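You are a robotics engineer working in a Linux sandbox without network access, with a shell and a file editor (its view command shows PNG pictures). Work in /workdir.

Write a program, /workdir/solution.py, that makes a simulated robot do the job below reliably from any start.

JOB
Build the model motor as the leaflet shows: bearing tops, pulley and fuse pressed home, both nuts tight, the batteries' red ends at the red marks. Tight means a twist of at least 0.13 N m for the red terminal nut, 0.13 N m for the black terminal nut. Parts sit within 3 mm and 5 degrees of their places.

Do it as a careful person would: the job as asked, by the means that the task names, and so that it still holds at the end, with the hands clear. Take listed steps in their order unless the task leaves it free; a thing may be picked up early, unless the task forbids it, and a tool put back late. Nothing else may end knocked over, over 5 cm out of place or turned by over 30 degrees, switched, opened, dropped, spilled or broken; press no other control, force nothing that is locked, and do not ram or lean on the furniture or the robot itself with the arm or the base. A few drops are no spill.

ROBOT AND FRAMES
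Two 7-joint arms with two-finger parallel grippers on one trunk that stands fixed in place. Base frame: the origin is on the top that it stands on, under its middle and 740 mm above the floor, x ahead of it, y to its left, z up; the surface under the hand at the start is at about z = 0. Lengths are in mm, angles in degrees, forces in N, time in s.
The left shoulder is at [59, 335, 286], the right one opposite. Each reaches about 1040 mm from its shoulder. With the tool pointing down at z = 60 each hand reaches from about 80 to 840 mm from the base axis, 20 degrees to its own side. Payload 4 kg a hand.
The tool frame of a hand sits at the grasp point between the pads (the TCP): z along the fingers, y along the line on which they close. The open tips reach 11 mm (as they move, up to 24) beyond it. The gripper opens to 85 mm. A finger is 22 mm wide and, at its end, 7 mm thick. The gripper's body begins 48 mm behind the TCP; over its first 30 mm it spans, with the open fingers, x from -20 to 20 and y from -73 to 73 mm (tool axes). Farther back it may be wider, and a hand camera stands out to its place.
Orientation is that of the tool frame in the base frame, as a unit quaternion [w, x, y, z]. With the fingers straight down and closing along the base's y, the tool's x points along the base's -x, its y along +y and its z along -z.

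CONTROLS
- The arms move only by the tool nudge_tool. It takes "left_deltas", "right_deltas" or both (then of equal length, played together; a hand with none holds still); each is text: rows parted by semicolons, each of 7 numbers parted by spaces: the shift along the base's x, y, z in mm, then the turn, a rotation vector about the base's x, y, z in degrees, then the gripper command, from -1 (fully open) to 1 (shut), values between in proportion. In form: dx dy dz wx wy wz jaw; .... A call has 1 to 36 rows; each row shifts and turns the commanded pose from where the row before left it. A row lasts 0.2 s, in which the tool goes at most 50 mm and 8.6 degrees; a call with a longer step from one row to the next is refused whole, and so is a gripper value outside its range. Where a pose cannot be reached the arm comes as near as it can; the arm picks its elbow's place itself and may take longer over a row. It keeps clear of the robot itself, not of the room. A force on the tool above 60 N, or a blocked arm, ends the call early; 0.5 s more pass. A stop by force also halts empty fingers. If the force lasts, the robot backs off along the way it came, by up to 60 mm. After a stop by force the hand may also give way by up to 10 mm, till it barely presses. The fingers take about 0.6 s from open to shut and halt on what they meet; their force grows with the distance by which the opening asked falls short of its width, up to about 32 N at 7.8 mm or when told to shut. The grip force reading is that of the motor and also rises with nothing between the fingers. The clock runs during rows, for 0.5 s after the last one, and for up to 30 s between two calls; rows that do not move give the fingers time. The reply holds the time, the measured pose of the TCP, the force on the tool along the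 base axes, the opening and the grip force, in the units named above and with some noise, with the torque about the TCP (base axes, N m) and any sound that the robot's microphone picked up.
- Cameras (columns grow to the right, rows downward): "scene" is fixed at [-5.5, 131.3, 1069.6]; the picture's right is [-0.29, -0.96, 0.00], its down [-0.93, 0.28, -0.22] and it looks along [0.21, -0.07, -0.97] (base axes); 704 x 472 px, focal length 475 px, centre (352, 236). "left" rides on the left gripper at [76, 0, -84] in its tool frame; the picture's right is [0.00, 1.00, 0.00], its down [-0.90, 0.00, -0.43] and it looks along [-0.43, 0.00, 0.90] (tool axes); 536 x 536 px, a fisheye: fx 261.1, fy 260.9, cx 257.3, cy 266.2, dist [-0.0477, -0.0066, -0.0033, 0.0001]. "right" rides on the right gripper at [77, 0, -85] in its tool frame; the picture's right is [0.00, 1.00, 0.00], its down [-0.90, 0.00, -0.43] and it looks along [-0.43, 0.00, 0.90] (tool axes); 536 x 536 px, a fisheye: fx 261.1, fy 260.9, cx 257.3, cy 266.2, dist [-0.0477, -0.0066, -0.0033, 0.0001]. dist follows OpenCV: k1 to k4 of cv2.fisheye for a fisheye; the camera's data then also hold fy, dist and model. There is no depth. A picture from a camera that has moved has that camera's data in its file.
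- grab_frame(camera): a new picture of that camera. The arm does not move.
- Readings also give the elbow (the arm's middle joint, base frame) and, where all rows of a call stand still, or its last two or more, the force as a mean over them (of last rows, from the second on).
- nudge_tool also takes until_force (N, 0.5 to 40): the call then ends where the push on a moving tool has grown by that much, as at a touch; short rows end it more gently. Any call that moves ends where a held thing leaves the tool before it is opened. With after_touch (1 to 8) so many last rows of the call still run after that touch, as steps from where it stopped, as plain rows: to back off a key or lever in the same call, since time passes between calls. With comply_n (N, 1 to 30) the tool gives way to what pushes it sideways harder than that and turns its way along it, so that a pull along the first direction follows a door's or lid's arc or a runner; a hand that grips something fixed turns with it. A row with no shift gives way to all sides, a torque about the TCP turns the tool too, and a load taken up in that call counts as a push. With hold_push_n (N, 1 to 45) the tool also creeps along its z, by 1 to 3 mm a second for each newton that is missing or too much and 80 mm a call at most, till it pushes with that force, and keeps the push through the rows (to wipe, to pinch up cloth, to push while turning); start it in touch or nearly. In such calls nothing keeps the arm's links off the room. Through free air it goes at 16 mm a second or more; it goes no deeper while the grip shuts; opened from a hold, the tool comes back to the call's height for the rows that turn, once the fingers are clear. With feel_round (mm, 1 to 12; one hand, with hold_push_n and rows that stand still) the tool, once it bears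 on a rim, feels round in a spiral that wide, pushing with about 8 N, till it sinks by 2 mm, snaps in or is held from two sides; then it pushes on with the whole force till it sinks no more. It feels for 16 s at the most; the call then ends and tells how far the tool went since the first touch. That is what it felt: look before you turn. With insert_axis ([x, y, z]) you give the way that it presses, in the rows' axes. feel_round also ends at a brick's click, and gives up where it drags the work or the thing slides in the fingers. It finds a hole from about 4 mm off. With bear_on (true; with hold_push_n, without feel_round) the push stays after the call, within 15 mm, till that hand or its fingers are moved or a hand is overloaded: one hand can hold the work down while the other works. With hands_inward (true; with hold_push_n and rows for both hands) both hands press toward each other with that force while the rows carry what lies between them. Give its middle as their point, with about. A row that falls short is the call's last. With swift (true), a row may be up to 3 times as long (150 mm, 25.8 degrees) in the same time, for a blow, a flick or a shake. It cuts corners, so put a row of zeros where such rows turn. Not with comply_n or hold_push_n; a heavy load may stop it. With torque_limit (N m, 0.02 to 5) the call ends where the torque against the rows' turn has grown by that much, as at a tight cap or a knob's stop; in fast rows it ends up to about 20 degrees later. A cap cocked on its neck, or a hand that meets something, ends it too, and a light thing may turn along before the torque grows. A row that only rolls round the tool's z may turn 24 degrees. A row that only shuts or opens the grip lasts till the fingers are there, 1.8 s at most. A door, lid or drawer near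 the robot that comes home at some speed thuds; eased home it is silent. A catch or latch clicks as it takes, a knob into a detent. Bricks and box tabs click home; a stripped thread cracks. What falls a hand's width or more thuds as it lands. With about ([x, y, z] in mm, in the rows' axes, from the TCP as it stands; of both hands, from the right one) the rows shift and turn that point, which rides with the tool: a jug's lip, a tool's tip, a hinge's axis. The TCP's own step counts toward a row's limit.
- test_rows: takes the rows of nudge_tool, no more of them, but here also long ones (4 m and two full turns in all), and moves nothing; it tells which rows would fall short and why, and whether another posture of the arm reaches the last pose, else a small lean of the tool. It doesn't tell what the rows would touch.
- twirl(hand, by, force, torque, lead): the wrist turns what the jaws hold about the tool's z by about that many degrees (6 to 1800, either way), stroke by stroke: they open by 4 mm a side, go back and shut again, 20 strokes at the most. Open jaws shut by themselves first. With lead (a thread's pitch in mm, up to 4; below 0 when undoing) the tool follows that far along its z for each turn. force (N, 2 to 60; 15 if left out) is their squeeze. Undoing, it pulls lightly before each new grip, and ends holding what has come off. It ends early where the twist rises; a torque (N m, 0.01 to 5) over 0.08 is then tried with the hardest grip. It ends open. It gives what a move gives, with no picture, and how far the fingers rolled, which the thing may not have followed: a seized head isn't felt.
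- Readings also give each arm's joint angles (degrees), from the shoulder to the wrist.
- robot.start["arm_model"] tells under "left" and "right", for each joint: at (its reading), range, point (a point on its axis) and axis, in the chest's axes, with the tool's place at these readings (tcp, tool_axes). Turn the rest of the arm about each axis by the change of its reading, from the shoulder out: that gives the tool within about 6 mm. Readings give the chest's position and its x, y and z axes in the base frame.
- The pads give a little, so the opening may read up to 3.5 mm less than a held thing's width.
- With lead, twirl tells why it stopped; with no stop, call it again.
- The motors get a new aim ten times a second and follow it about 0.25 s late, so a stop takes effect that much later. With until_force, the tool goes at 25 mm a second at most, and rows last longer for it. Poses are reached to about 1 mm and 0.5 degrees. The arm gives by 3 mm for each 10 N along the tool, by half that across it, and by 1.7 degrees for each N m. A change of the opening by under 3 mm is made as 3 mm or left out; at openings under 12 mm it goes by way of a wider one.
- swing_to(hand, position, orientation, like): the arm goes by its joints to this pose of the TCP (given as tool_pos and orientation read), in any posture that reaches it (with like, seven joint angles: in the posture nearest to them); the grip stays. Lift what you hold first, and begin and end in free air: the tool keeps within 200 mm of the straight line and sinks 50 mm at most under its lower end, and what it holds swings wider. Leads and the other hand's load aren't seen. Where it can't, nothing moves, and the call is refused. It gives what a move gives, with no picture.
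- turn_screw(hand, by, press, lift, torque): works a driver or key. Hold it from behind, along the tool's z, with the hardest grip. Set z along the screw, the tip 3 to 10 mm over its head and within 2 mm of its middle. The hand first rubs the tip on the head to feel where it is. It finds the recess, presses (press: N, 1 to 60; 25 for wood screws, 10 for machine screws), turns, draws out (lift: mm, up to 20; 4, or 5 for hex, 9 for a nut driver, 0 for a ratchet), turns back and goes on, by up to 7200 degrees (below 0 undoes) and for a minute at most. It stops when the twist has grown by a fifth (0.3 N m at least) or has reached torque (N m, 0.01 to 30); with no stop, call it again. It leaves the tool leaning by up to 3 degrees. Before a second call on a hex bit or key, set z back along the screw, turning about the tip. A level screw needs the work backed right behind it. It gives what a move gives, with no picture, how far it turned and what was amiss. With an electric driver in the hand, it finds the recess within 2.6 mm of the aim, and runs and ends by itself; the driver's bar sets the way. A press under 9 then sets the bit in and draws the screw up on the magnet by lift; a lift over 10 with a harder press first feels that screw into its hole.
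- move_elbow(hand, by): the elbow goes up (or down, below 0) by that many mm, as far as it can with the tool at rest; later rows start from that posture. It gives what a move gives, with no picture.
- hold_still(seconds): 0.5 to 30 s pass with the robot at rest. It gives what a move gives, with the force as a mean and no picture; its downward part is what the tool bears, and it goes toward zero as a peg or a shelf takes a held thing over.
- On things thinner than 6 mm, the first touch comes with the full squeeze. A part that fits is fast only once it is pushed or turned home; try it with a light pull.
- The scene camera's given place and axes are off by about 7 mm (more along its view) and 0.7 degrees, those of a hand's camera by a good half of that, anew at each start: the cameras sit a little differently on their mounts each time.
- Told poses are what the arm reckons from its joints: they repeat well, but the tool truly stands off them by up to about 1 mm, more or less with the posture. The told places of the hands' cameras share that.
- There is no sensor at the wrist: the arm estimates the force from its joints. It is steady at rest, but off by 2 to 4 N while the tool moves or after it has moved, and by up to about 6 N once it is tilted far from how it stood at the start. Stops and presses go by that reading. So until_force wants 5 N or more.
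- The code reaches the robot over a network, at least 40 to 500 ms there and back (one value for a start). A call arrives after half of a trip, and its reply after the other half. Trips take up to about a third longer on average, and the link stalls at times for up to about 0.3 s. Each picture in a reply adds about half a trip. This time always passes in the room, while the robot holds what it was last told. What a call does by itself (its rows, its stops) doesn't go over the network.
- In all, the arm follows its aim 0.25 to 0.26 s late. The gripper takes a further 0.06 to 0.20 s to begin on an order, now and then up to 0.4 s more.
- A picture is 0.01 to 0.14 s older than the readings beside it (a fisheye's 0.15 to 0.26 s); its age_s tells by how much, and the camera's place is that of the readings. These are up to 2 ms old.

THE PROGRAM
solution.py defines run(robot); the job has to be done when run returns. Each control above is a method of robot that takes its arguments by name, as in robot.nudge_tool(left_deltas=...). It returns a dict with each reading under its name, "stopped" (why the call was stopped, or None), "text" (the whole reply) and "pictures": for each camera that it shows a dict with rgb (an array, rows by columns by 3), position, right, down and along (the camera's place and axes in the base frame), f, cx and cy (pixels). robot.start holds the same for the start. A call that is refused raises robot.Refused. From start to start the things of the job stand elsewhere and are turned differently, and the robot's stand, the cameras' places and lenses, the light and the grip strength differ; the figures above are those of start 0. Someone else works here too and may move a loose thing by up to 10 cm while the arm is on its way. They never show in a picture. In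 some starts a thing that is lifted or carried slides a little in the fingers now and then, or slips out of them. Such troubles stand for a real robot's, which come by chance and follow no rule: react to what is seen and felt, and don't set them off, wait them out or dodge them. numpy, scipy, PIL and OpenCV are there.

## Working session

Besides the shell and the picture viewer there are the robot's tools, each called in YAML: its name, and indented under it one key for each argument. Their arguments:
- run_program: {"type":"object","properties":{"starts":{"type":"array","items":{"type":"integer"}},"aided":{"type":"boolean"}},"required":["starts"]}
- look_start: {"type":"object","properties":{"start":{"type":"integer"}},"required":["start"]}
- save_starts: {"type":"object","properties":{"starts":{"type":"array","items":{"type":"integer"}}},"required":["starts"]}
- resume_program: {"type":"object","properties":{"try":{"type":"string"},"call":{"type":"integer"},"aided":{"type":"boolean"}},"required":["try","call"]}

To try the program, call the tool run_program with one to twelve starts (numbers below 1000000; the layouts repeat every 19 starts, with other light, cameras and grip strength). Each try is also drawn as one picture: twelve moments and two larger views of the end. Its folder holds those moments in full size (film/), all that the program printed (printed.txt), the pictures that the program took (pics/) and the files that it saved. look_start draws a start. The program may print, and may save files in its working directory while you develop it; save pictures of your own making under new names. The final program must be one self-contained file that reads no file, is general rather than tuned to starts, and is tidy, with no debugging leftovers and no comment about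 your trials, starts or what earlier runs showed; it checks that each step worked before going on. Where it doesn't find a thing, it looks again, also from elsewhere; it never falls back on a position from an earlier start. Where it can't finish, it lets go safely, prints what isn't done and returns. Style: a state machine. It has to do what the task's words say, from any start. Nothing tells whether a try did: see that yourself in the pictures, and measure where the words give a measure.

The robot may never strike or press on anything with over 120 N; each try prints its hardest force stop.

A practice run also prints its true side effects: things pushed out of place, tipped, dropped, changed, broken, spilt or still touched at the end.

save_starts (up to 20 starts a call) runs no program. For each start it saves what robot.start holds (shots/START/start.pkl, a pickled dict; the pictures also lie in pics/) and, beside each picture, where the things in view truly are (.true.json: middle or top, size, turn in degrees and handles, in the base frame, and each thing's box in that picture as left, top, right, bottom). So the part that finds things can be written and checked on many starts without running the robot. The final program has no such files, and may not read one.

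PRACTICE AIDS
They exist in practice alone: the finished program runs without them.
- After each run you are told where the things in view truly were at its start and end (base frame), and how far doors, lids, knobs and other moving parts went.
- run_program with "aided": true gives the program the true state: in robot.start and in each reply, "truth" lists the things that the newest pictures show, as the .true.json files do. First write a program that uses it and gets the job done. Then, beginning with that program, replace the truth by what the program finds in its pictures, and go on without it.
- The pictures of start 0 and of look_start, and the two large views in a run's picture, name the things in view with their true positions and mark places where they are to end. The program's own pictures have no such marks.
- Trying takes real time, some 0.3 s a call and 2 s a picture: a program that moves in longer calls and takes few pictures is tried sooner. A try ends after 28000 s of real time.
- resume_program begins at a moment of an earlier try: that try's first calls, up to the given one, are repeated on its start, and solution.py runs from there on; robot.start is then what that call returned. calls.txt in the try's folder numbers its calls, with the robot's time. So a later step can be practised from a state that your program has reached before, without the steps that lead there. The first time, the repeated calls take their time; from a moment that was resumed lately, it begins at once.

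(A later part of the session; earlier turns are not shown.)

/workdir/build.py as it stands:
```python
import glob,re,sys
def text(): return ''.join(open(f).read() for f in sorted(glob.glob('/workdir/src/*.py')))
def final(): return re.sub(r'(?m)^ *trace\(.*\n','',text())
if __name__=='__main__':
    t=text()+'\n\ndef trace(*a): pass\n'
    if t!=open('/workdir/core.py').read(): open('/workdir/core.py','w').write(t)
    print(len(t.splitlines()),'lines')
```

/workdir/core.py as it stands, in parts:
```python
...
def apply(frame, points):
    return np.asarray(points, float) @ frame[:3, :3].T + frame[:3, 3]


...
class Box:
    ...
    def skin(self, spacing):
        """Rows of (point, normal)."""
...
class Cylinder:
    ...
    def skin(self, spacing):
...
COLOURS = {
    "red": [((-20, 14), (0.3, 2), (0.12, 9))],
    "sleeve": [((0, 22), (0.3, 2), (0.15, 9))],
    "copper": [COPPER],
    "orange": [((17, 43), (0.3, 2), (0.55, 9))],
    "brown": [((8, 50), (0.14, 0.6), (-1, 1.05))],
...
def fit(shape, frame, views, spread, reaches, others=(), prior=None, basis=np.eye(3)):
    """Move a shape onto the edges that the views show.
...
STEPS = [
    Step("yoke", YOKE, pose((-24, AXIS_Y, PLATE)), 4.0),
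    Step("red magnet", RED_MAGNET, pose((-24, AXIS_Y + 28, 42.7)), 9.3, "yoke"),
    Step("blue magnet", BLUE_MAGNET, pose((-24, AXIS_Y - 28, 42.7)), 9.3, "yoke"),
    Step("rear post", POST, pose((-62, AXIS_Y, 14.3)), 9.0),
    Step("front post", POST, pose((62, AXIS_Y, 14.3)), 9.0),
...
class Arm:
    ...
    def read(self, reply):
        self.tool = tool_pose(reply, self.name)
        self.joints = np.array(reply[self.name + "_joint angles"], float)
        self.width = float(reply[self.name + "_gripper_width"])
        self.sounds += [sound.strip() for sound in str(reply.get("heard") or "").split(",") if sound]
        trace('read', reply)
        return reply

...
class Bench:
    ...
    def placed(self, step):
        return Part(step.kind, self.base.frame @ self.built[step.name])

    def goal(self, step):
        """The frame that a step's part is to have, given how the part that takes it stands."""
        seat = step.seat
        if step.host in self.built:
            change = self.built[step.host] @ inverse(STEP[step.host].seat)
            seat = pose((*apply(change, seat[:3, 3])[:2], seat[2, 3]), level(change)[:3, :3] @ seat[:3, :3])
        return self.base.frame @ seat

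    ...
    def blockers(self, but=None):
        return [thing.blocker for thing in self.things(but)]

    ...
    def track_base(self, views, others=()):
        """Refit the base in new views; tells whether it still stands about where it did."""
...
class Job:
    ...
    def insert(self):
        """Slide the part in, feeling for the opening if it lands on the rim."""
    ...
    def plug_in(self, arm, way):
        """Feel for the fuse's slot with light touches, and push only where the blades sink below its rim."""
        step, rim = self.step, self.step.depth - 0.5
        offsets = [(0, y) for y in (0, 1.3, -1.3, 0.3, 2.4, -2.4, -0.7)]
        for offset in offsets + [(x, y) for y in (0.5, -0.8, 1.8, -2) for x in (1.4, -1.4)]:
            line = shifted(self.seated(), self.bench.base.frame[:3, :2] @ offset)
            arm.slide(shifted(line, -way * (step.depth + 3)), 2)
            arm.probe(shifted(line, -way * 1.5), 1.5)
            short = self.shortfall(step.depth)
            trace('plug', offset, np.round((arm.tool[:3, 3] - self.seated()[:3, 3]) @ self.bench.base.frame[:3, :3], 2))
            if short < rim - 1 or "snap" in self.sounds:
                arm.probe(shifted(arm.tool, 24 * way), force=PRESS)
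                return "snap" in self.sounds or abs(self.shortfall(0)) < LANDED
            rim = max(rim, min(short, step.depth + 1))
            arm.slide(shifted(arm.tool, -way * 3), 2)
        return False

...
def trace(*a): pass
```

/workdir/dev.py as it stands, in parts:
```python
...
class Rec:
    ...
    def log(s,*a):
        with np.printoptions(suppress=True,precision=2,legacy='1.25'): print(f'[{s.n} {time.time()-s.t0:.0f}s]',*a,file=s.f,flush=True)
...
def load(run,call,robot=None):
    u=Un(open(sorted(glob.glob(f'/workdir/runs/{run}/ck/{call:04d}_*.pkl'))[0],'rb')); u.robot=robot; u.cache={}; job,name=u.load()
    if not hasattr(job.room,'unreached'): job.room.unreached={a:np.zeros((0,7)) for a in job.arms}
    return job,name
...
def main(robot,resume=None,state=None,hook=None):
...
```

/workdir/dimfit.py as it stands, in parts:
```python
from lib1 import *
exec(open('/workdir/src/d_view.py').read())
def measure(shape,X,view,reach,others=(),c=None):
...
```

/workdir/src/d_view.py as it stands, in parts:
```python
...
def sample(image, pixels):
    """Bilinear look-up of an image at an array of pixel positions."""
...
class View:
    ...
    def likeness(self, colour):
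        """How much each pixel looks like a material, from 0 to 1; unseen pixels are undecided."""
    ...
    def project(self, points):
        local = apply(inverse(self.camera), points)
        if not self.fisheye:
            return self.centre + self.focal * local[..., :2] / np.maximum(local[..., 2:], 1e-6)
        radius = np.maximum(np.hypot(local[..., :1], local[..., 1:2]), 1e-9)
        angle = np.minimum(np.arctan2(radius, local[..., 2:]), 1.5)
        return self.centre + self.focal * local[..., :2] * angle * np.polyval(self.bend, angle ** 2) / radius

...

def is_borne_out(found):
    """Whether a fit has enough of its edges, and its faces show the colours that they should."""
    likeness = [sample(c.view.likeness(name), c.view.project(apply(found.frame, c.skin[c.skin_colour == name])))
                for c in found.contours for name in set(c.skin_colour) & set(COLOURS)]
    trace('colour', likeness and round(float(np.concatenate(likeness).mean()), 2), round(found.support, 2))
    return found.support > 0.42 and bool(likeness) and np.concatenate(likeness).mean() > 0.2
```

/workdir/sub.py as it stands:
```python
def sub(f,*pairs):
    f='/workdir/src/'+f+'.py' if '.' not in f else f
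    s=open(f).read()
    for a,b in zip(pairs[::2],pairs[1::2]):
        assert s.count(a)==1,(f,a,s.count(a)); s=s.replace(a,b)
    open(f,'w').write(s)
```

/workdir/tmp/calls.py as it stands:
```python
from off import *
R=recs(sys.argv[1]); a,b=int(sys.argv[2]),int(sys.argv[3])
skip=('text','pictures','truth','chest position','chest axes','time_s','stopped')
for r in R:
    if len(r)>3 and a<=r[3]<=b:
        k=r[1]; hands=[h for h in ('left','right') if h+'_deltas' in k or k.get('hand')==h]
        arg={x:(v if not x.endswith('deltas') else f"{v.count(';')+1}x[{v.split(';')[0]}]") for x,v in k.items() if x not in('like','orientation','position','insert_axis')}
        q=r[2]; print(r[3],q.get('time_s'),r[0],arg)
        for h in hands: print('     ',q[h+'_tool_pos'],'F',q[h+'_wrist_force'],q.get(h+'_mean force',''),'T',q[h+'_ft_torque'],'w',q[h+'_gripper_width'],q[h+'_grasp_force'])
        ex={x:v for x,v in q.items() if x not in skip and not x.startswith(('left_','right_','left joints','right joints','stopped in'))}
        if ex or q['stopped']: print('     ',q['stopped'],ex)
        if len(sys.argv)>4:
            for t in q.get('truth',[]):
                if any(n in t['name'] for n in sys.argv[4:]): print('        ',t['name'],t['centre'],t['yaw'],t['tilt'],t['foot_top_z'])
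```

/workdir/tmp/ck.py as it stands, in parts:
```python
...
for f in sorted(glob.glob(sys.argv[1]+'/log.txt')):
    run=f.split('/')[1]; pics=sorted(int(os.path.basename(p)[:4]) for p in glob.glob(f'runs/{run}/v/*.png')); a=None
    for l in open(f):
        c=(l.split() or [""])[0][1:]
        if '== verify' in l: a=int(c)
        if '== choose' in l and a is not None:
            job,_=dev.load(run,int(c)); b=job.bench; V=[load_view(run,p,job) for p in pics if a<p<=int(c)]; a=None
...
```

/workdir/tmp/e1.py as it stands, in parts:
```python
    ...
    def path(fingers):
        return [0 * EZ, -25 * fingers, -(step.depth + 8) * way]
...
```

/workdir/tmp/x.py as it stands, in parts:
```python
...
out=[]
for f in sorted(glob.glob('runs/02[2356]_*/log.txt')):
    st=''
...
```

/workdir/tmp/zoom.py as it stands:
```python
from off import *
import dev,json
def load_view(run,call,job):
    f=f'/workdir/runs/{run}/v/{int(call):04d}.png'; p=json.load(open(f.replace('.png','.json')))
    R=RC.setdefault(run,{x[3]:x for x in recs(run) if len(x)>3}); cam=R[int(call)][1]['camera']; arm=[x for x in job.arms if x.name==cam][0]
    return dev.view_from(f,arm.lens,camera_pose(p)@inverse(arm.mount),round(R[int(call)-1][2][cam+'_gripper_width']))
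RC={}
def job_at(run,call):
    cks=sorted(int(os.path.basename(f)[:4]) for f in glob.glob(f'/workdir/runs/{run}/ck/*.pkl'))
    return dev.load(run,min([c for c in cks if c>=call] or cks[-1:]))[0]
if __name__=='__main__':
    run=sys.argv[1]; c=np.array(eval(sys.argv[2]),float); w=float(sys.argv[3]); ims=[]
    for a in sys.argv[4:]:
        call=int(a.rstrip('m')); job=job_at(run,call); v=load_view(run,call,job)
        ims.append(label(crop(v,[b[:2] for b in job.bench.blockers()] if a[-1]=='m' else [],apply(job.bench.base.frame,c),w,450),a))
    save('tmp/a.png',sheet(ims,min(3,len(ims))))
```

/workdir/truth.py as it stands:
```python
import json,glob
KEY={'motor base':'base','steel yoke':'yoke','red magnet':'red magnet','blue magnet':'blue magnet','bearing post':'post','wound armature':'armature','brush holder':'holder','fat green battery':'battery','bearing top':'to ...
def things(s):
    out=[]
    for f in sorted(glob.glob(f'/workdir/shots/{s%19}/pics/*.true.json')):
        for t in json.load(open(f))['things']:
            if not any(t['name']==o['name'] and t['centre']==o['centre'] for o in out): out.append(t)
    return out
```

View /workdir/tmp/a.png

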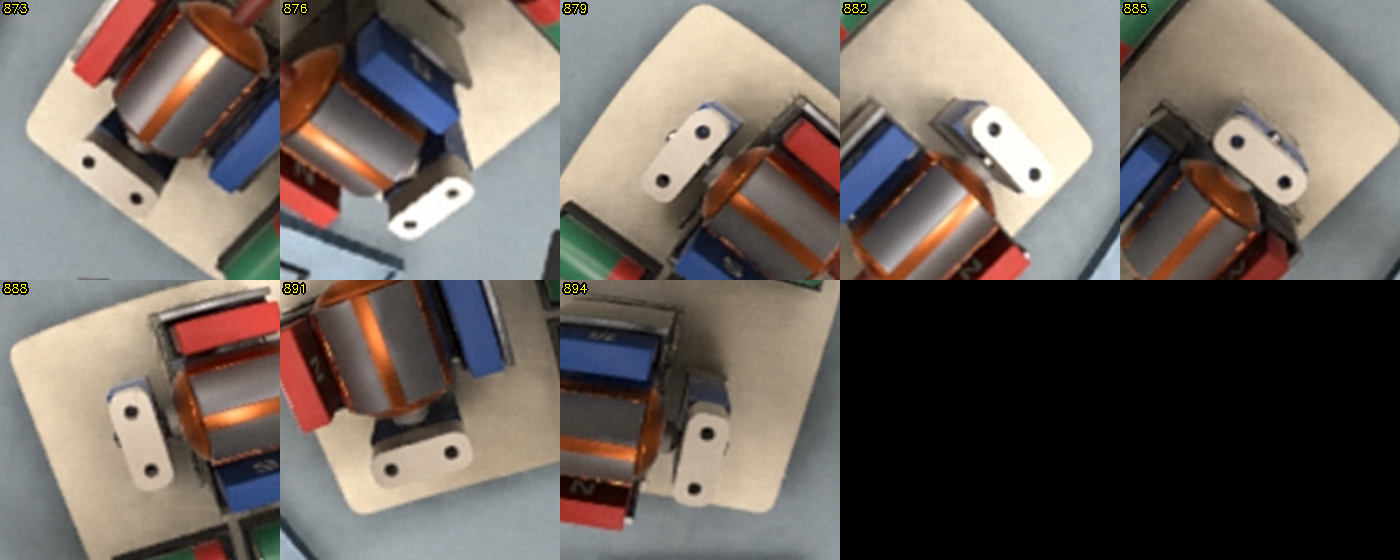

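```bash
cd /workdir && cat > tmp/ck2.py <<'EOF'
from off import *
sys.path.insert(0,'/workdir/tmp')
from zoom import load_view
import dev,re,collections
def share(found):
    v=[np.zeros(0)]
    for c in found.contours:
        lit=c.skin_normal@found.frame[2,:3]>0.5
        for n in set(c.skin_colour[lit])&set(COLOURS):
            v.append(sample(c.view.likeness(n),c.view.project(apply(found.frame,c.skin[lit&(c.skin_colour==n)]))))
    v=np.concatenate(v)
    return len(v),(v.sum()+4)/(len(v)+8)
P=collections.defaultdict(list); N=collections.defaultdict(list); I=collections.defaultdict(list)
for f in sorted(sum((glob.glob(g+'/log.txt') for g in sys.argv[1:]),[])):
    run=f.split('/')[1]; pics=sorted(int(os.path.basename(p)[:4]) for p in glob.glob(f'runs/{run}/v/*.png')); a=None
    for l in open(f):
        c=(l.split() or [""])[0][1:]
        if '== verify' in l: a=int(c)
        if '== inspect' in l:
            job,_=dev.load(run,int(c)); b=job.bench; V=[load_view(run,p,job) for p in pics if p>int(c)][:4]
            b.track_base(V)
            for st in STEPS:
                if st.name in b.built:
                    fd=fit(st.kind.shape,b.goal(st),V,(0.6,0.6,0.15,0.3,0.3,1),(5,3,2,1.5),b.blockers(st),basis=b.base.frame[:3,:3]); I[st.name].append((fd.support,*share(fd)))
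        if '== choose' in l and a is not None:
            job,_=dev.load(run,int(c)); b=job.bench; V=[load_view(run,p,job) for p in pics if a<p<=int(c)]; a=None
            if job.step.name not in b.built: continue
            st=job.step; fd=fit(st.kind.shape,b.placed(st).frame,V,(0.6,0.6,0.15,0.3,0.3,1),(2,1.5),b.blockers(st)); P[st.name].append((fd.support,*share(fd)))
            for nx in STEPS[STEPS.index(st)+1:][:1]:
                if nx.name in b.built: continue
                fd=fit(nx.kind.shape,b.goal(nx),V,(0.6,0.6,0.15,0.3,0.3,1),(5,3,2,1.5),b.blockers(nx),basis=b.base.frame[:3,:3]); N[nx.name].append((fd.support,*share(fd)))
np.set_printoptions(precision=2,suppress=True)
for s in STEPS:
    p=np.array(P[s.name]); n=np.array(N[s.name] or [(0,0,0)]); i=np.array(I[s.name])
    print(f'{s.name:23s} V sup',np.sort(p[:,0])[:2],'n',p[:,1].min(),'col',np.sort(p[:,2])[:2],'| I sup',np.sort(i[:,0])[:2],'n',i[:,1].min(),'col',np.sort(i[:,2])[:2],'| E sup',np.sort(n[:,0])[::-1][:2],'col',np.sort(n[:,2])[::-1][:2])
EOF
time ./py tmp/ck2.py 'runs/026*' 'runs/025*' 'runs/029*'
```

```text
yoke                    V sup [0.58 0.59] n 766.0 col [0.82 0.82] | I sup [0.6 0.6] n 194.0 col [0.76 0.77] | E sup [0] col [0]
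red magnet              V sup [0.61 0.63] n 228.0 col [0.97 0.98] | I sup [0.68 0.7 ] n 456.0 col [0.97 0.97] | E sup [0.4  0.39] col [0.02 0.02]
blue magnet             V sup [0.61 0.63] n 228.0 col [0.94 0.94] | I sup [0.66 0.7 ] n 456.0 col [0.97 0.97] | E sup [0.47 0.44] col [0.02 0.02]
rear post               V sup [0.46 0.5 ] n 276.0 col [0.84 0.86] | I sup [0.58 0.65] n 7.0 col [0.21 0.22] | E sup [0.21 0.21] col [0.01 0.01]
front post              V sup [0.54 0.56] n 276.0 col [0.85 0.85] | I sup [0.6  0.61] n 8.0 col [0.21 0.21] | E sup [0.2  0.19] col [0.08 0.06]
armature                V sup [0.62 0.64] n 843.0 col [0.77 0.85] | I sup [0.6  0.61] n 1652.0 col [0.77 0.83] | E sup [0.22 0.21] col [0.51 0.51]
rear bearing top        V sup [0.78 0.84] n 352.0 col [0.97 0.97] | I sup [0.83 0.84] n 704.0 col [0.72 0.92] | E sup [0.36 0.35] col [0.56 0.56]
front bearing top       V sup [0.82 0.83] n 352.0 col [0.49 0.62] | I sup [0.86 0.88] n 704.0 col [0.69 0.84] | E sup [0.23 0.22] col [0.27 0.25]
pulley                  V sup [0.55 0.56] n 219.0 col [0.88 0.9 ] | I sup [0.68 0.69] n 380.0 col [0.95 0.95] | E sup [0.22 0.22] col [0.06 0.05]
red side brush holder   V sup [0.62 0.64] n 214.0 col [0.87 0.89] | I sup [0.69 0.69] n 156.0 col [0.51 0.54] | E sup [0.33 0.28] col [0.18 0.17]
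black side brush holder V sup [0.57 0.62] n 215.0 col [0.87 0.87] | I sup [0.57 0.59] n 137.0 col [0.73 0.76] | E sup [0.34 0.3 ] col [0.2  0.19]
red nut                 V sup [0.65 0.65] n 208.0 col [0.97 0.97] | I sup [0.76 0.79] n 416.0 col [0.98 0.98] | E sup [0.24 0.24] col [0.06 0.04]
black nut               V sup [0.51 0.52] n 208.0 col [0.74 0.76] | I sup [0.56 0.57] n 416.0 col [0.8  0.83] | E sup [0.34 0.31] col [0.36 0.36]
fuse                    V sup [0.46 0.6 ] n 160.0 col [0.03 0.78] | I sup [0.63 0.71] n 283.0 col [0.93 0.94] | E sup [0.64 0.63] col [0.02 0.02]
rear battery            V sup [0.74 0.75] n 460.0 col [0.82 0.84] | I sup [0.57 0.65] n 900.0 col [0.85 0.87] | E sup [0.38 0.33] col [0.13 0.04]
front battery           V sup [0.64 0.65] n 460.0 col [0.85 0.87] | I sup [0.65 0.66] n 900.0 col [0.87 0.87] | E sup [0.41 0.41] col [0.01 0.01]
real	1m36.326s
user	1m34.445s
sys	0m1.870s
```

```bash
cd /workdir && cat > tmp/e13.py <<'EOF'
import sys; sys.path.insert(0,'/workdir')
from sub import sub
s=open('src/d_view.py').read()
s=s[:s.index('def is_borne_out')]+'''def is_borne_out(found):
    """Whether a fit has enough of its edges, and its lit faces, if they show, have their own colours."""
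    likeness = []
    for contour in found.contours:
        lit = contour.skin_normal @ found.frame[2, :3] > 0.5
        pixels = contour.view.project(apply(found.frame, contour.skin))
        for name in set(contour.skin_colour[lit]) & set(COLOURS):
            likeness += list(sample(contour.view.likeness(name), pixels[lit & (contour.skin_colour == name)]))
    trace('colour', len(likeness), likeness and round(float(np.mean(likeness)), 2), round(found.support, 2))
    return found.support > 0.4 and (len(likeness) < 50 or np.mean(likeness) > 0.25)
'''
open('src/d_view.py','w').write(s)
sub('k_job',"(0, 1.3, -1.3, 0.3, 2.4, -2.4, -0.7)]","(0, 1.3, -1.3, 2.4, -2.4, 0.5, -0.6, 3.5, -3.5)]")
EOF
python tmp/e13.py && python build.py && grep -h -E 'plan .*18\.8|plan .* 6\.0 |plan .* 4\.0 ' runs/02[56]*/log.txt | cut -c1-140 | head -40; grep -h -E 'short .* of (7.2|6.6)' runs/02[56]*/log.txt | head -40
```

```text
2546 lines
[1083 1757s] plan left 6.39 18.8 33 [30, 60] [  0.  -24.7  14.7] 
[989 1457s] plan left 3.72 18.8 27 [0, 0] [ 0.  22.4  2.8] STAGE
[1018 1486s] plan right 5.02 18.8 33 [60, 30] [  0.  -19.5  21.8] 
[701 810s] plan left 2.0 18.8 33 [0, 0] [ 0.  22.5  6.1] STAGE
[730 833s] plan left 4.95 18.8 33 [52, 37] [  0.  -21.3  21.1] 
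[765 1138s] plan right 4.92 18.8 33 [60, 30] [  0.  -19.5  21.8] 
[715 1145s] plan right 4.4 18.8 33 [30, 30] [  4.5 -24.9   2.8] STAGE
[746 1181s] plan right 5.44 18.8 33 [60, 30] [  0.  -19.5  21.8] 
[850 1270s] plan right 2.13 18.8 33 [0, 0] [ -0.  -22.4   2.8] STAGE
[881 1310s] plan right 5.83 18.8 33 [53, 38] [  0.  -21.3  21.1] 
[736 1171s] plan right 2.51 18.8 33 [7, 8] [  1.3 -23.5   2.8] STAGE
[767 1214s] plan left 5.16 18.8 33 [52, 37] [  0.  -21.3  21.1] 
[774 1236s] plan left 5.16 18.8 33 [52, 37] [  0.  -21.3  21.1] 
[779 1090s] plan left 1.98 18.8 33 [0, 0] [  0.  -22.5   6.1] STAGE
[808 1122s] plan left 4.96 18.8 33 [52, 38] [  0.  -21.3  21.1] 
[815 1134s] plan left 4.96 18.8 33 [52, 38] [  0.  -21.3  21.1] 
[840 1422s] plan left 2.75 18.8 33 [0, 0] [  0.  -22.5  -6.5] STAGE
[869 1456s] plan left 5.13 18.8 33 [52, 37] [  0.  -21.3  21.1] 
[734 1130s] plan left 5.03 18.8 33 [60, 30] [  0.  -19.5  21.8] 
[766 1114s] plan right 1.98 18.8 33 [0, 0] [ 0.  22.5  6.1] STAGE
[797 1148s] plan right 4.94 18.8 33 [52, 37] [  0.  -21.3  21.1] 
[1110 1780s] short 2.0 of 7.2 [0.17 0.46]
[1113 1784s] short -3.6 of 7.2 [-0.24 -0.22]
[1047 1506s] short 6.1 of 7.2 [ 0.46 -0.56]
[1048 1509s] short -2.5 of 7.2 [-0.31  0.86]
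[759 853s] short 6.0 of 7.2 [ 0.76 -0.31]
[762 859s] short -0.9 of 7.2 [ 0.75 -0.88]
[795 1162s] short 7.1 of 7.2 [ 0.95 -0.45]
[796 1166s] short -1.8 of 7.2 [-0.65 -0.76]
[774 1204s] short 6.2 of 7.2 [ 0.07 -0.3 ]
[775 1207s] short -1.5 of 7.2 [-0.61  0.35]
[909 1333s] short 5.8 of 7.2 [0.27 0.16]
[912 1338s] short -0.1 of 7.2 [-0.12  0.92]
[801 1264s] short 5.9 of 7.2 [ 0.78 -0.29]
[802 1268s] short -0.5 of 7.2 [-0.17 -0.31]
[841 1152s] short 6.2 of 7.2 [-0.17  0.29]
[844 1158s] short 0.1 of 7.2 [ 0.3  -1.15]
[897 1485s] short 5.8 of 7.2 [ 0.53 -0.7 ]
[898 1489s] short -1.1 of 7.2 [ 0.52 -0.87]
[762 1150s] short 6.4 of 7.2 [ 0.23 -0.86]
[765 1154s] short -4.0 of 7.2 [-0.27 -4.35]
[825 1166s] short 6.2 of 7.2 [-0.09  0.64]
[826 1170s] short -2.0 of 7.2 [-0.69  0.58]
```

```bash
cd /workdir && cat > solution.py <<'EOF'
import sys; sys.path.insert(0,'/workdir'); import dev
def run(robot): dev.main(robot)
EOF
python build.py; df -h /workdir | tail -1; du -sh runs
```

```text
2546 lines
/dev/vda        252G   23G   59G  28% /
21G	runs
```

run_program:
  starts: [77,78,82,83,85,86,91,94]
  aided: true

```text
start 77: the program ran to its end; ended at 2452 s after 1026 calls; force stops 0; side effects: none; picture: runs/030_start77/film.png
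truly, at the start (base frame, mm): motor base middle [270.0, 41.0, 34.0], turned 167.0 degrees; steel yoke middle [434.0, 219.0, 28.0], turned -90.0 degrees; red magnet middle [305.0, 206.0, 20.0], turned -69.0 degrees; blue magnet middle [389.0, 372.0, 20.0], turned -5.0 degrees; bearing post middle [478.0, 273.0, 31.0], turned 84.0 degrees; bearing post middle [392.0, -223.0, 31.0], turned -109.0 degrees; wound armature middle [443.0, -232.0, 29.0], turned -97.0 degrees; brush holder middle [283.0, -160.0, 29.0], turned -90.0 degrees; brush holder middle [290.0, -329.0, 29.0], turned -18.0 degrees; fat green battery middle [83.0, 217.0, 13.0], turned 107.0 degrees; fat green battery middle [148.0, 254.0, 13.0], turned -8.0 degrees; bearing top middle [339.0, 263.0, 11.0], turned 150.0 degrees; bearing top middle [394.0, -169.0, 11.0], turned -85.0 degrees; orange pulley middle [389.0, -318.0, 12.0], turned 75.0 degrees; red terminal nut middle [310.0, -275.0, 12.0], turned -90.0 degrees; black terminal nut middle [239.0, -246.0, 12.0], turned 160.0 degrees
truly, at the end (base frame, mm): motor base middle [269.0, 41.0, 34.0], turned 167.0 degrees; steel yoke middle [287.0, 11.0, 37.0], turned -12.0 degrees; red magnet middle [281.0, -17.0, 58.0], turned 168.0 degrees; blue magnet middle [293.0, 38.0, 58.0], turned 168.0 degrees; bearing post middle [203.0, 30.0, 41.0], turned 167.0 degrees; bearing post middle [324.0, 2.0, 41.0], turned -13.0 degrees; wound armature middle [256.0, 18.0, 58.0], turned 172.0 degrees; brush holder middle [227.0, -3.0, 38.0], turned 166.0 degrees; brush holder middle [239.0, 49.0, 38.0], turned -13.0 degrees; fat green battery middle [287.0, 89.0, 27.0], turned 167.0 degrees; fat green battery middle [347.0, 77.0, 27.0], turned 168.0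 degrees; bearing top middle [324.0, 2.0, 68.0], turned -13.0 degrees; bearing top middle [203.0, 30.0, 68.0], turned -13.0 degrees; orange pulley middle [185.0, 33.0, 58.0], turned 77.0 degrees; red terminal nut middle [224.0, -12.0, 69.0], turned -10.0 degrees; black terminal nut middle [240.0, 58.0, 69.0], turned 119.0 degrees
front bearing top: the left arm was stopped in row 4 (left hand): the held thing left the tool; the commanded pose is now the measured one
The motor is built.

start 78: the program ran to its end; ended at 2489 s after 1016 calls; force stops 0; side effects: none; picture: runs/030_start78/film.png
truly, at the start (base frame, mm): motor base middle [209.0, 58.0, 34.0], turned -13.0 degrees; steel yoke middle [383.0, 278.0, 28.0], turned -90.0 degrees; red magnet middle [446.0, 462.0, 15.0], turned 175.0 degrees; blue magnet middle [270.0, 270.0, 20.0], turned 62.0 degrees; bearing post middle [357.0, 431.0, 31.0], turned 90.0 degrees; bearing post middle [329.0, -141.0, 31.0], turned 89.0 degrees; wound armature middle [393.0, -182.0, 29.0], turned -97.0 degrees; brush holder middle [233.0, -110.0, 29.0], turned -90.0 degrees; brush holder middle [233.0, -165.0, 29.0], turned -90.0 degrees; fat green battery middle [225.0, 375.0, 18.0], turned -90.0 degrees; fat green battery middle [68.0, 239.0, 13.0], turned 158.0 degrees; bearing top middle [301.0, 353.0, 11.0], turned -48.0 degrees; bearing top middle [281.0, -190.0, 11.0], turned 79.0 degrees; orange pulley middle [307.0, -252.0, 12.0], turned 21.0 degrees; red terminal nut middle [257.0, -301.0, 7.0], turned 93.0 degrees; black terminal nut middle [45.0, -228.0, 7.0], turned -8.0 degrees
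truly, at the end (base frame, mm): motor base middle [210.0, 61.0, 34.0], turned -11.0 degrees; steel yoke middle [192.0, 91.0, 37.0], turned 169.0 degrees; red magnet middle [197.0, 119.0, 58.0], turned 169.0 degrees; blue magnet middle [186.0, 64.0, 58.0], turned 169.0 degrees; bearing post middle [276.0, 75.0, 41.0], turned -11.0 degrees; bearing post middle [154.0, 99.0, 41.0], turned -11.0 degrees; wound armature middle [222.0, 85.0, 58.0], turned -12.0 degrees; brush holder middle [241.0, 55.0, 38.0], turned 169.0 degrees; brush holder middle [251.0, 107.0, 38.0], turned -12.0 degrees; fat green battery middle [136.0, 24.0, 27.0], turned -10.0 degrees; fat green battery middle [196.0, 13.0, 27.0], turned -11.0 degrees; bearing top middle [276.0, 75.0, 68.0], turned -10.0 degrees; bearing top middle [154.0, 99.0, 68.0], turned 169.0 degrees; orange pulley middle [294.0, 72.0, 58.0], turned 79.0 degrees; red terminal nut middle [253.0, 116.0, 69.0], turned 140.0 degrees; black terminal nut middle [240.0, 46.0, 69.0], turned -91.0 degrees
The motor is built.

start 82: the program ran to its end; ended at 2398 s after 1047 calls; force stops 0; side effects: none; picture: runs/030_start82/film.png
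truly, at the start (base frame, mm): motor base middle [219.0, -5.0, 34.0], turned -30.0 degrees; steel yoke middle [383.0, 178.0, 28.0], turned -90.0 degrees; red magnet middle [390.0, 295.0, 20.0], turned 96.0 degrees; blue magnet middle [424.0, 273.0, 20.0], turned 79.0 degrees; bearing post middle [251.0, 286.0, 31.0], turned 163.0 degrees; bearing post middle [334.0, -95.0, 7.0], turned -100.0 degrees; wound armature middle [393.0, -282.0, 29.0], turned -82.0 degrees; brush holder middle [233.0, -210.0, 29.0], turned -90.0 degrees; brush holder middle [350.0, -396.0, 24.0], turned 132.0 degrees; fat green battery middle [67.0, 170.0, 13.0], turned 179.0 degrees; fat green battery middle [43.0, 231.0, 13.0], turned 44.0 degrees; bearing top middle [277.0, 234.0, 11.0], turned 132.0 degrees; bearing top middle [297.0, -262.0, 11.0], turned -90.0 degrees; orange pulley middle [325.0, -335.0, 12.0], turned -90.0 degrees; red terminal nut middle [255.0, -377.0, 12.0], turned 68.0 degrees; black terminal nut middle [210.0, -431.0, 9.0], turned 144.0 degrees
truly, at the end (base frame, mm): motor base middle [219.0, -3.0, 34.0], turned -30.0 degrees; steel yoke middle [211.0, 31.0, 37.0], turned 151.0 degrees; red magnet middle [224.0, 56.0, 58.0], turned 151.0 degrees; blue magnet middle [197.0, 7.0, 58.0], turned 151.0 degrees; bearing post middle [178.0, 50.0, 41.0], turned 150.0 degrees; bearing post middle [286.0, -11.0, 41.0], turned -30.0 degrees; wound armature middle [238.0, 16.0, 58.0], turned -31.0 degrees; brush holder middle [247.0, -19.0, 38.0], turned 150.0 degrees; brush holder middle [272.0, 27.0, 38.0], turned -30.0 degrees; fat green battery middle [135.0, -14.0, 27.0], turned -29.0 degrees; fat green battery middle [188.0, -46.0, 27.0], turned -30.0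 degrees; bearing top middle [178.0, 50.0, 68.0], turned 150.0 degrees; bearing top middle [286.0, -11.0, 68.0], turned 151.0 degrees; orange pulley middle [301.0, -19.0, 58.0], turned 61.0 degrees; red terminal nut middle [277.0, 35.0, 69.0], turned 159.0 degrees; black terminal nut middle [242.0, -27.0, 69.0], turned -132.0 degrees
The motor is built.

start 83: the program ran to its end; ended at 2214 s after 1005 calls; force stops 0; side effects: none; picture: runs/030_start83/film.png
truly, at the start (base frame, mm): motor base middle [283.0, -94.0, 34.0], turned 173.0 degrees; steel yoke middle [395.0, 142.0, 28.0], turned 172.0 degrees; red magnet middle [333.0, 286.0, 20.0], turned -1.0 degrees; blue magnet middle [335.0, 249.0, 20.0], turned -124.0 degrees; bearing post middle [440.0, 234.0, 31.0], turned 151.0 degrees; bearing post middle [384.0, -329.0, 31.0], turned 97.0 degrees; wound armature middle [443.0, -332.0, 29.0], turned -95.0 degrees; brush holder middle [284.0, -260.0, 29.0], turned -90.0 degrees; brush holder middle [284.0, -315.0, 29.0], turned -90.0 degrees; fat green battery middle [244.0, 274.0, 18.0], turned 91.0 degrees; fat green battery middle [235.0, 136.0, 18.0], turned -107.0 degrees; bearing top middle [327.0, 148.0, 11.0], turned -3.0 degrees; bearing top middle [398.0, -267.0, 11.0], turned 17.0 degrees; orange pulley middle [352.0, -396.0, 12.0], turned 9.0 degrees; red terminal nut middle [299.0, -372.0, 12.0], turned 24.0 degrees; black terminal nut middle [226.0, -332.0, 13.0], turned -90.0 degrees
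truly, at the end (base frame, mm): motor base middle [282.0, -94.0, 34.0], turned 173.0 degrees; steel yoke middle [303.0, -123.0, 37.0], turned 173.0 degrees; red magnet middle [299.0, -151.0, 58.0], turned 173.0 degrees; blue magnet middle [306.0, -95.0, 58.0], turned 173.0 degrees; bearing post middle [340.0, -128.0, 41.0], turned 173.0 degrees; bearing post middle [217.0, -112.0, 41.0], turned 173.0 degrees; wound armature middle [271.0, -119.0, 58.0], turned 167.0 degrees; brush holder middle [243.0, -142.0, 38.0], turned 172.0 degrees; brush holder middle [250.0, -90.0, 38.0], turned -7.0 degrees; fat green battery middle [294.0, -45.0, 27.0], turned 173.0 degrees; fat green battery middle [355.0, -51.0, 27.0], turned 173.0 degrees; bearing top middle [217.0, -112.0, 68.0], turned 173.0 degrees; bearing top middle [340.0, -128.0, 68.0], turned 173.0 degrees; orange pulley middle [199.0, -109.0, 58.0], turned 82.0 degrees; red terminal nut middle [242.0, -152.0, 69.0], turned -66.0 degrees; black terminal nut middle [251.0, -80.0, 69.0], turned -136.0 degrees
front battery: the part is not in its seat
The motor is built.

start 85: the program ran to its end; ended at 2616 s after 1072 calls; force stops 0; side effects: none; picture: runs/030_start85/film.png
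truly, at the start (base frame, mm): motor base middle [327.0, 15.0, 34.0], turned -99.0 degrees; steel yoke middle [433.0, 228.0, 28.0], turned -90.0 degrees; red magnet middle [288.0, 384.0, 20.0], turned 155.0 degrees; blue magnet middle [505.0, 317.0, 15.0], turned 81.0 degrees; bearing post middle [305.0, 269.0, 31.0], turned -21.0 degrees; bearing post middle [347.0, -160.0, 32.0], turned -90.0 degrees; wound armature middle [443.0, -232.0, 29.0], turned -98.0 degrees; brush holder middle [303.0, -281.0, 29.0], turned 129.0 degrees; brush holder middle [283.0, -215.0, 29.0], turned -90.0 degrees; fat green battery middle [275.0, 325.0, 18.0], turned -90.0 degrees; fat green battery middle [250.0, 286.0, 18.0], turned -179.0 degrees; bearing top middle [382.0, 282.0, 11.0], turned 129.0 degrees; bearing top middle [349.0, -229.0, 11.0], turned 71.0 degrees; orange pulley middle [375.0, -285.0, 12.0], turned -90.0 degrees; red terminal nut middle [296.0, -352.0, 9.0], turned -149.0 degrees; black terminal nut middle [242.0, -315.0, 12.0], turned 43.0 degrees
truly, at the end (base frame, mm): motor base middle [326.0, 14.0, 34.0], turned -100.0 degrees; steel yoke middle [355.0, 33.0, 37.0], turned 80.0 degrees; red magnet middle [383.0, 29.0, 58.0], turned 80.0 degrees; blue magnet middle [327.0, 38.0, 58.0], turned 81.0 degrees; bearing post middle [341.0, -52.0, 41.0], turned -100.0 degrees; bearing post middle [362.0, 70.0, 41.0], turned 80.0 degrees; wound armature middle [350.0, 3.0, 58.0], turned -98.0 degrees; brush holder middle [372.0, -27.0, 38.0], turned -100.0 degrees; brush holder middle [320.0, -18.0, 38.0], turned 78.0 degrees; fat green battery middle [275.0, 325.0, 18.0], turned -90.0 degrees; fat green battery middle [250.0, 286.0, 18.0], turned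 -179.0 degrees; bearing top middle [362.0, 70.0, 67.0], turned 80.0 degrees; bearing top middle [341.0, -52.0, 68.0], turned 80.0 degrees; orange pulley middle [337.0, -69.0, 58.0], turned 170.0 degrees; red terminal nut middle [381.0, -28.0, 69.0], turned -121.0 degrees; black terminal nut middle [310.0, -16.0, 69.0], turned -151.0 degrees
pulley: the fingers did not close on the part
pulley: the part is not where it was
fuse: a finger met something on its way down
fuse: a finger met something on its way down
fuse: a finger met something on its way down
fuse: there is no way to take the part
fuse: a finger met something on its way down
fuse: a finger met something on its way down
fuse: there is no way to take the part
fuse: a finger met something on its way down
fuse: a finger met something on its way down
fuse: a finger met something on its way down
Not done: fuse, rear battery, front battery

start 86: the program ran to its end; ended at 782 s after 482 calls; force stops 0; side effects: none; picture: runs/030_start86/film.png
truly, at the start (base frame, mm): motor base middle [333.0, 44.0, 34.0], turned -99.0 degrees; steel yoke middle [435.0, 218.0, 28.0], turned 96.0 degrees; red magnet middle [338.0, 250.0, 20.0], turned 71.0 degrees; blue magnet middle [314.0, 293.0, 20.0], turned 153.0 degrees; bearing post middle [486.0, 342.0, 31.0], turned -3.0 degrees; bearing post middle [315.0, -105.0, 26.0], turned -103.0 degrees; wound armature middle [443.0, -232.0, 29.0], turned -96.0 degrees; brush holder middle [283.0, -160.0, 29.0], turned -90.0 degrees; brush holder middle [283.0, -215.0, 29.0], turned -90.0 degrees; fat green battery middle [157.0, 209.0, 13.0], turned 38.0 degrees; fat green battery middle [275.0, 238.0, 18.0], turned -90.0 degrees; bearing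 top middle [361.0, 305.0, 11.0], turned -96.0 degrees; bearing top middle [347.0, -212.0, 11.0], turned -90.0 degrees; orange pulley middle [383.0, -317.0, 12.0], turned -68.0 degrees; red terminal nut middle [328.0, -265.0, 12.0], turned -170.0 degrees; black terminal nut middle [230.0, -304.0, 12.0], turned -134.0 degrees
truly, at the end (base frame, mm): motor base middle [333.0, 44.0, 34.0], turned -99.0 degrees; steel yoke middle [363.0, 64.0, 37.0], turned -99.0 degrees; red magnet middle [391.0, 60.0, 58.0], turned -99.0 degrees; blue magnet middle [335.0, 68.0, 58.0], turned 81.0 degrees; bearing post middle [349.0, -21.0, 41.0], turned -98.0 degrees; bearing post middle [368.0, 101.0, 41.0], turned -98.0 degrees; wound armature middle [358.0, 33.0, 58.0], turned -101.0 degrees; brush holder middle [284.0, -160.0, 29.0], turned -90.0 degrees; brush holder middle [284.0, -215.0, 29.0], turned -90.0 degrees; fat green battery middle [157.0, 209.0, 13.0], turned 38.0 degrees; fat green battery middle [275.0, 238.0, 18.0], turned -90.0 degrees; bearing top middle [368.0, 101.0, 68.0], turned -97.0 degrees; bearing top middle [349.0, -21.0, 68.0], turned -98.0 degrees; orange pulley middle [384.0, -317.0, 12.0], turned -68.0 degrees; red terminal nut middle [328.0, -265.0, 12.0], turned -170.0 degrees; black terminal nut middle [230.0, -304.0, 12.0], turned -134.0 degrees
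pulley: there is no free way for the left arm
pulley: there is no free way for the left arm
pulley: there is no free way for the left arm
pulley: there is no free way for the left arm
pulley: there is no free way for the left arm
pulley: there is no free way for the left arm
pulley: there is no free way for the left arm
pulley: there is no free way for the left arm
pulley: there is no free way for the left arm
pulley: there is no free way for the left arm
Not done: pulley, red side brush holder, black side brush holder, red nut, black nut, fuse, rear battery, front battery

start 91: the program ran to its end; ended at 2886 s after 1353 calls; force stops 0; side effects: none; picture: runs/030_start91/film.png
truly, at the start (base frame, mm): motor base middle [280.0, 38.0, 34.0], turned -96.0 degrees; steel yoke middle [383.0, 228.0, 28.0], turned -90.0 degrees; red magnet middle [376.0, 279.0, 20.0], turned -119.0 degrees; blue magnet middle [340.0, 305.0, 20.0], turned -88.0 degrees; bearing post middle [297.0, 220.0, 32.0], turned -90.0 degrees; bearing post middle [349.0, -208.0, 31.0], turned -161.0 degrees; wound armature middle [393.0, -232.0, 29.0], turned -98.0 degrees; brush holder middle [233.0, -160.0, 29.0], turned -90.0 degrees; brush holder middle [282.0, -272.0, 29.0], turned -3.0 degrees; fat green battery middle [186.0, 334.0, 18.0], turned -104.0 degrees; fat green battery middle [111.0, 237.0, 13.0], turned -71.0 degrees; bearing top middle [273.0, 260.0, 11.0], turned -31.0 degrees; bearing top middle [296.0, -231.0, 11.0], turned -105.0 degrees; orange pulley middle [325.0, -285.0, 12.0], turned -90.0 degrees; red terminal nut middle [284.0, -282.0, 12.0], turned -95.0 degrees; black terminal nut middle [236.0, -282.0, 12.0], turned 36.0 degrees
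truly, at the end (base frame, mm): motor base middle [280.0, 37.0, 34.0], turned -96.0 degrees; steel yoke middle [308.0, 58.0, 37.0], turned 85.0 degrees; red magnet middle [335.0, 56.0, 58.0], turned -96.0 degrees; blue magnet middle [280.0, 61.0, 58.0], turned -95.0 degrees; bearing post middle [311.0, 96.0, 41.0], turned 84.0 degrees; bearing post middle [299.0, -27.0, 41.0], turned 85.0 degrees; wound armature middle [305.0, 28.0, 58.0], turned -91.0 degrees; brush holder middle [329.0, 0.0, 38.0], turned -98.0 degrees; brush holder middle [276.0, 4.0, 38.0], turned 82.0 degrees; fat green battery middle [233.0, 110.0, 27.0], turned -95.0 degrees; fat green battery middle [229.0, 47.0, 27.0], turned -97.0 degrees; bearing top middle [299.0, -27.0, 68.0], turned -96.0 degrees; bearing top middle [311.0, 96.0, 68.0], turned -96.0 degrees; orange pulley middle [298.0, -44.0, 58.0], turned -6.0 degrees; red terminal nut middle [338.0, -1.0, 69.0], turned -25.0 degrees; black terminal nut middle [267.0, 6.0, 69.0], turned 101.0 degrees
yoke: the part has not been found
front post: the fingers did not close on the part
rear bearing top: the part is not where it was
red nut: the part has not been found
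The motor is built.

start 94: the program ran to its end; ended at 2143 s after 993 calls; force stops 0; side effects: none; picture: runs/030_start94/film.png
truly, at the start (base frame, mm): motor base middle [266.0, 45.0, 34.0], turned 155.0 degrees; steel yoke middle [435.0, 242.0, 28.0], turned 66.0 degrees; red magnet middle [395.0, 381.0, 20.0], turned 43.0 degrees; blue magnet middle [313.0, 355.0, 20.0], turned -31.0 degrees; bearing post middle [467.0, 345.0, 31.0], turned 95.0 degrees; bearing post middle [392.0, -152.0, 31.0], turned -45.0 degrees; wound armature middle [443.0, -232.0, 29.0], turned -90.0 degrees; brush holder middle [283.0, -160.0, 29.0], turned -90.0 degrees; brush holder middle [295.0, -295.0, 29.0], turned 110.0 degrees; fat green battery middle [123.0, 226.0, 13.0], turned 29.0 degrees; fat green battery middle [257.0, 283.0, 18.0], turned -17.0 degrees; bearing top middle [347.0, 273.0, 11.0], turned -90.0 degrees; bearing top middle [347.0, -212.0, 11.0], turned -90.0 degrees; orange pulley middle [375.0, -285.0, 12.0], turned -90.0 degrees; red terminal nut middle [294.0, -379.0, 9.0], turned -24.0 degrees; black terminal nut middle [58.0, -244.0, 7.0], turned -150.0 degrees
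truly, at the end (base frame, mm): motor base middle [265.0, 51.0, 34.0], turned 154.0 degrees; steel yoke middle [275.0, 17.0, 37.0], turned 154.0 degrees; red magnet middle [262.0, -8.0, 58.0], turned -26.0 degrees; blue magnet middle [287.0, 42.0, 58.0], turned 154.0 degrees; bearing post middle [198.0, 55.0, 41.0], turned 154.0 degrees; bearing post middle [309.0, -1.0, 41.0], turned 153.0 degrees; wound armature middle [248.0, 30.0, 58.0], turned 147.0 degrees; brush holder middle [236.0, 65.0, 38.0], turned -28.0 degrees; brush holder middle [213.0, 18.0, 38.0], turned 152.0 degrees; fat green battery middle [293.0, 96.0, 27.0], turned 154.0 degrees; fat green battery middle [349.0, 67.0, 27.0], turned 154.0 degrees; bearing top middle [198.0, 55.0, 68.0], turned -27.0 degrees; bearing top middle [309.0, -1.0, 68.0], turned -27.0 degrees; orange pulley middle [183.0, 63.0, 58.0], turned 63.0 degrees; red terminal nut middle [209.0, 9.0, 69.0], turned -33.0 degrees; black terminal nut middle [241.0, 74.0, 69.0], turned 3.0 degrees
blue magnet: the part would not go in
The motor is built.
```

```bash
cd /workdir && grep -n -E 'TROUBLE|plan |REFUSED|==' runs/030_start86/log.txt | tail -62 | cut -c1-170 | head -40; ./py tmp/calls.py 030_start86 405 425 | cut -c1-260
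```

```text
327:[410 458s] TROUBLE there is no free way for the left arm
328:[410 458s] == recover pulley
329:[410 458s] == set_down pulley
330:[410 459s] REFUSED swing_to it found no way there; nothing moved
331:[410 459s] REFUSED swing_to it found no way there; nothing moved
332:[410 460s] REFUSED swing_to it found no way there; nothing moved
333:[410 460s] REFUSED swing_to it found no way there; nothing moved
334:[410 460s] REFUSED swing_to it found no way there; nothing moved
335:[410 461s] REFUSED swing_to it found no way there; nothing moved
336:[410 462s] TROUBLE there is no free way for the left arm
337:[410 462s] == recover pulley
338:[410 462s] == set_down pulley
339:[410 464s] REFUSED swing_to it found no way there; nothing moved
340:[410 464s] REFUSED swing_to it found no way there; nothing moved
341:[410 465s] REFUSED swing_to it found no way there; nothing moved
342:[410 465s] REFUSED swing_to it found no way there; nothing moved
343:[410 465s] REFUSED swing_to it found no way there; nothing moved
344:[410 466s] REFUSED swing_to it found no way there; nothing moved
345:[410 467s] TROUBLE there is no free way for the left arm
346:[410 467s] == recover pulley
347:[410 467s] == set_down pulley
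348:[410 468s] REFUSED swing_to it found no way there; nothing moved
349:[410 468s] REFUSED swing_to it found no way there; nothing moved
350:[410 468s] REFUSED swing_to it found no way there; nothing moved
351:[410 469s] REFUSED swing_to it found no way there; nothing moved
352:[410 469s] REFUSED swing_to it found no way there; nothing moved
353:[410 469s] REFUSED swing_to it found no way there; nothing moved
354:[410 470s] TROUBLE there is no free way for the left arm
355:[410 470s] == recover pulley
356:[410 470s] == set_down pulley
357:[410 472s] REFUSED swing_to it found no way there; nothing moved
358:[410 472s] REFUSED swing_to it found no way there; nothing moved
359:[410 472s] REFUSED swing_to it found no way there; nothing moved
360:[410 473s] REFUSED swing_to it found no way there; nothing moved
361:[410 473s] REFUSED swing_to it found no way there; nothing moved
362:[410 473s] REFUSED swing_to it found no way there; nothing moved
363:[410 474s] TROUBLE there is no free way for the left arm
364:[410 474s] == recover pulley
365:[410 474s] == set_down pulley
366:[410 475s] REFUSED swing_to it found no way there; nothing moved
405 742.0 nudge_tool {'left_deltas': '11x[0.634 -1.934 -1.906 -0.009 -0.003 0.010 -0.082]', 'until_force': 6.0}
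      [381.4, -309.2, 31.0] F [-1.2, -0.4, -1.9]  T [0.08, -0.09, -0.14] w 45.9 0.1
406 743.7 nudge_tool {'left_deltas': '1x[0.000 0.000 0.000 0.000 0.000 0.000 1.000]'}
      [381.3, -309.0, 30.9] F [-1.2, -0.3, -1.6] [-1.15, -0.32, -1.73] T [0.12, -0.17, -0.14] w 32.3 31.7
407 744.9 hold_still {'seconds': 0.5}
408 None grab_frame {'camera': 'left'}
      None {'taken': ''}
409 746.5 nudge_tool {'left_deltas': '4x[0.000 0.000 6.250 0.000 0.000 0.000 1.000]'}
      [381.0, -309.1, 56.2] F [-0.1, -0.6, -2.7]  T [0.14, -0.35, -0.28] w 32.3 31.6
410 748.1 nudge_tool {'left_deltas': '4x[0.000 0.000 21.156 0.000 0.000 0.000 1.000]'}
      [380.7, -309.0, 140.3] F [0.4, -0.3, -2.5]  T [0.05, 0.04, -0.4] w 32.3 31.4
411 770.9 nudge_tool {'left_deltas': '15x[0.000 0.000 -7.831 0.000 0.000 0.000 1.000]', 'until_force': 6.0}
      [381.4, -309.2, 30.7] F [0.4, 1.4, -0.5]  T [-0.04, -0.05, -0.35] w 32.3 31.6
      stopped in row 15 (left hand): the force on the tool changed by as much as was asked; the commanded pose now lies on the row's line, as far along as the tool got {}
412 772.0 nudge_tool {'left_deltas': '1x[0.000 0.000 0.000 0.000 0.000 0.000 0.012]'}
      [381.4, -309.2, 30.5] F [0.3, 0.7, -1.1] [0.33, 0.98, -0.97] T [-0.02, -0.05, -0.35] w 42.5 0.1
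413 773.4 nudge_tool {'left_deltas': '4x[-1.247 4.264 4.397 0.000 0.000 0.000 0.012]'}
      [376.5, -292.4, 48.3] F [0.8, -0.2, -2.6]  T [0.18, -0.17, -0.43] w 42.5 0.0
414 774.8 nudge_tool {'left_deltas': '4x[0.000 0.000 23.056 0.000 0.000 0.000 0.012]'}
      [376.1, -292.3, 140.0] F [-0.2, 0.1, -2.3]  T [0.18, -0.16, -0.49] w 42.5 0.0
415 778.5 swing_to {'hand': 'left'}
      [557.0, 22.1, 301.6] F [0.3, 0.2, -0.7]  T [0.23, -0.19, -0.34] w 42.5 0.0
416 781.9 swing_to {'hand': 'left'}
      [324.8, 470.2, 330.2] F [1.4, 0.8, -0.8]  T [0.02, 0.05, -0.26] w 42.5 0.0
```

```bash
cd /workdir && ./sl 030_start85 'fuse' 'first|stop |steady' | cut -c1-170 | head -120
```

```text
828 check black nut [(0.57, 0.0), (0.58, 0.7), (0.57, 0.8)] [-0. -0. -0.]
828 colour 208 0.96 0.57
843 refind (0.81, ([481. , 325.4, 8.2]), ([1.2, 5.7]), 5.1)
843 plan left 6.1 18.8 33 [0, 0] [ 0. -22.4 2.8] STAGE
849 refind (0.82, ([480.9, 325.3, 8.2]), ([0.3, 1.9]), 4.8)
849 == pick fuse
852 touched [ 0.2 0.3 -2.8] 1.87 9.70
853 TROUBLE a finger met something on its way down
869 refind (0.8, ([481.1, 325.8, 7.9]), ([0.5, 2. ]), 4.6)
869 plan left 6.55 18.8 33 [0, 0] [ 0. -22.5 2.9] STAGE
875 refind (0.8, ([481.1, 325.8, 7.9]), ([0. , 1.5]), 4.6)
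875 == pick fuse
878 touched [ 0.1 -0.2 -2.8] 1.74 9.81
879 TROUBLE a finger met something on its way down
895 refind (0.8, ([481. , 325.6, 7.8]), ([0.2, 0.9]), 4.7)
895 plan right 9.62 18.8 33 [38, 37] [ 0. -25.3 13.2] STAGE
903 refind (0.8, ([481. , 325.6, 7.8]), ([0.1, 0.9]), 4.7)
903 == pick fuse
907 touched [ 0.7 -0.6 -1.9] 1.73 9.76
908 TROUBLE a finger met something on its way down
925 refind (0.82, ([481. , 325.6, 7.8]), ([0.2, 2.1]), 4.6)
925 TROUBLE there is no way to take the part
940 refind (0.79, ([481.1, 325.8, 7.6]), ([0.4, 1.7]), 4.3)
940 plan left 6.09 18.8 33 [0, 0] [ 0. -22.4 2.8] STAGE
946 refind (0.81, ([481.1, 325.9, 8.2]), ([0.4, 1.6]), 4.9)
946 == pick fuse
949 touched [-0.2 0.3 -3. ] 1.70 9.71
950 TROUBLE a finger met something on its way down
966 refind (0.78, ([481.1, 325.5, 7.5]), ([0.5, 1.4]), 4.2)
966 plan left 6.55 18.8 33 [0, 0] [ 0. -22.5 2.9] STAGE
972 refind (0.78, ([481.1, 325.5, 7.5]), ([0.4, 1.4]), 4.2)
972 == pick fuse
975 touched [-0.3 -0.4 -3. ] 1.55 9.86
976 TROUBLE a finger met something on its way down
992 refind (0.81, ([481. , 325.6, 7.8]), ([0.1, 1. ]), 4.6)
992 TROUBLE there is no way to take the part
1007 refind (0.84, ([481. , 325.5, 7.8]), ([0.3, 2.9]), 4.5)
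1007 plan left 6.1 18.8 33 [0, 0] [ 0. -22.4 2.8] STAGE
1013 refind (0.84, ([481. , 325.5, 8. ]), ([0.1, 1.9]), 4.8)
1013 == pick fuse
1016 touched [ 0.5 0. -2.8] 1.85 9.69
1017 TROUBLE a finger met something on its way down
1033 refind (0.79, ([481.1, 325.6, 7.7]), ([0.2, 1.7]), 4.4)
1033 plan left 6.55 18.8 33 [0, 0] [ 0. -22.5 2.9] STAGE
1039 refind (0.79, ([481.1, 325.6, 7.7]), ([0.2, 1.4]), 4.4)
1039 == pick fuse
1042 touched [-0.2 0.5 -2.8] 1.68 9.81
1043 TROUBLE a finger met something on its way down
1059 refind (0.79, ([481.1, 325.6, 7.6]), ([0.3, 0.8]), 4.4)
1059 plan left 10.25 18.8 33 [45, 45] [ 0. 24.2 -2.4] STAGE
1066 refind (0.79, ([481.1, 325.6, 7.6]), ([0.3, 0.8]), 4.4)
1066 == pick fuse
1069 touched [ 0.5 -0.2 -1.9] 2.40 9.49
1070 TROUBLE a finger met something on its way down
1070 == finish fuse
```

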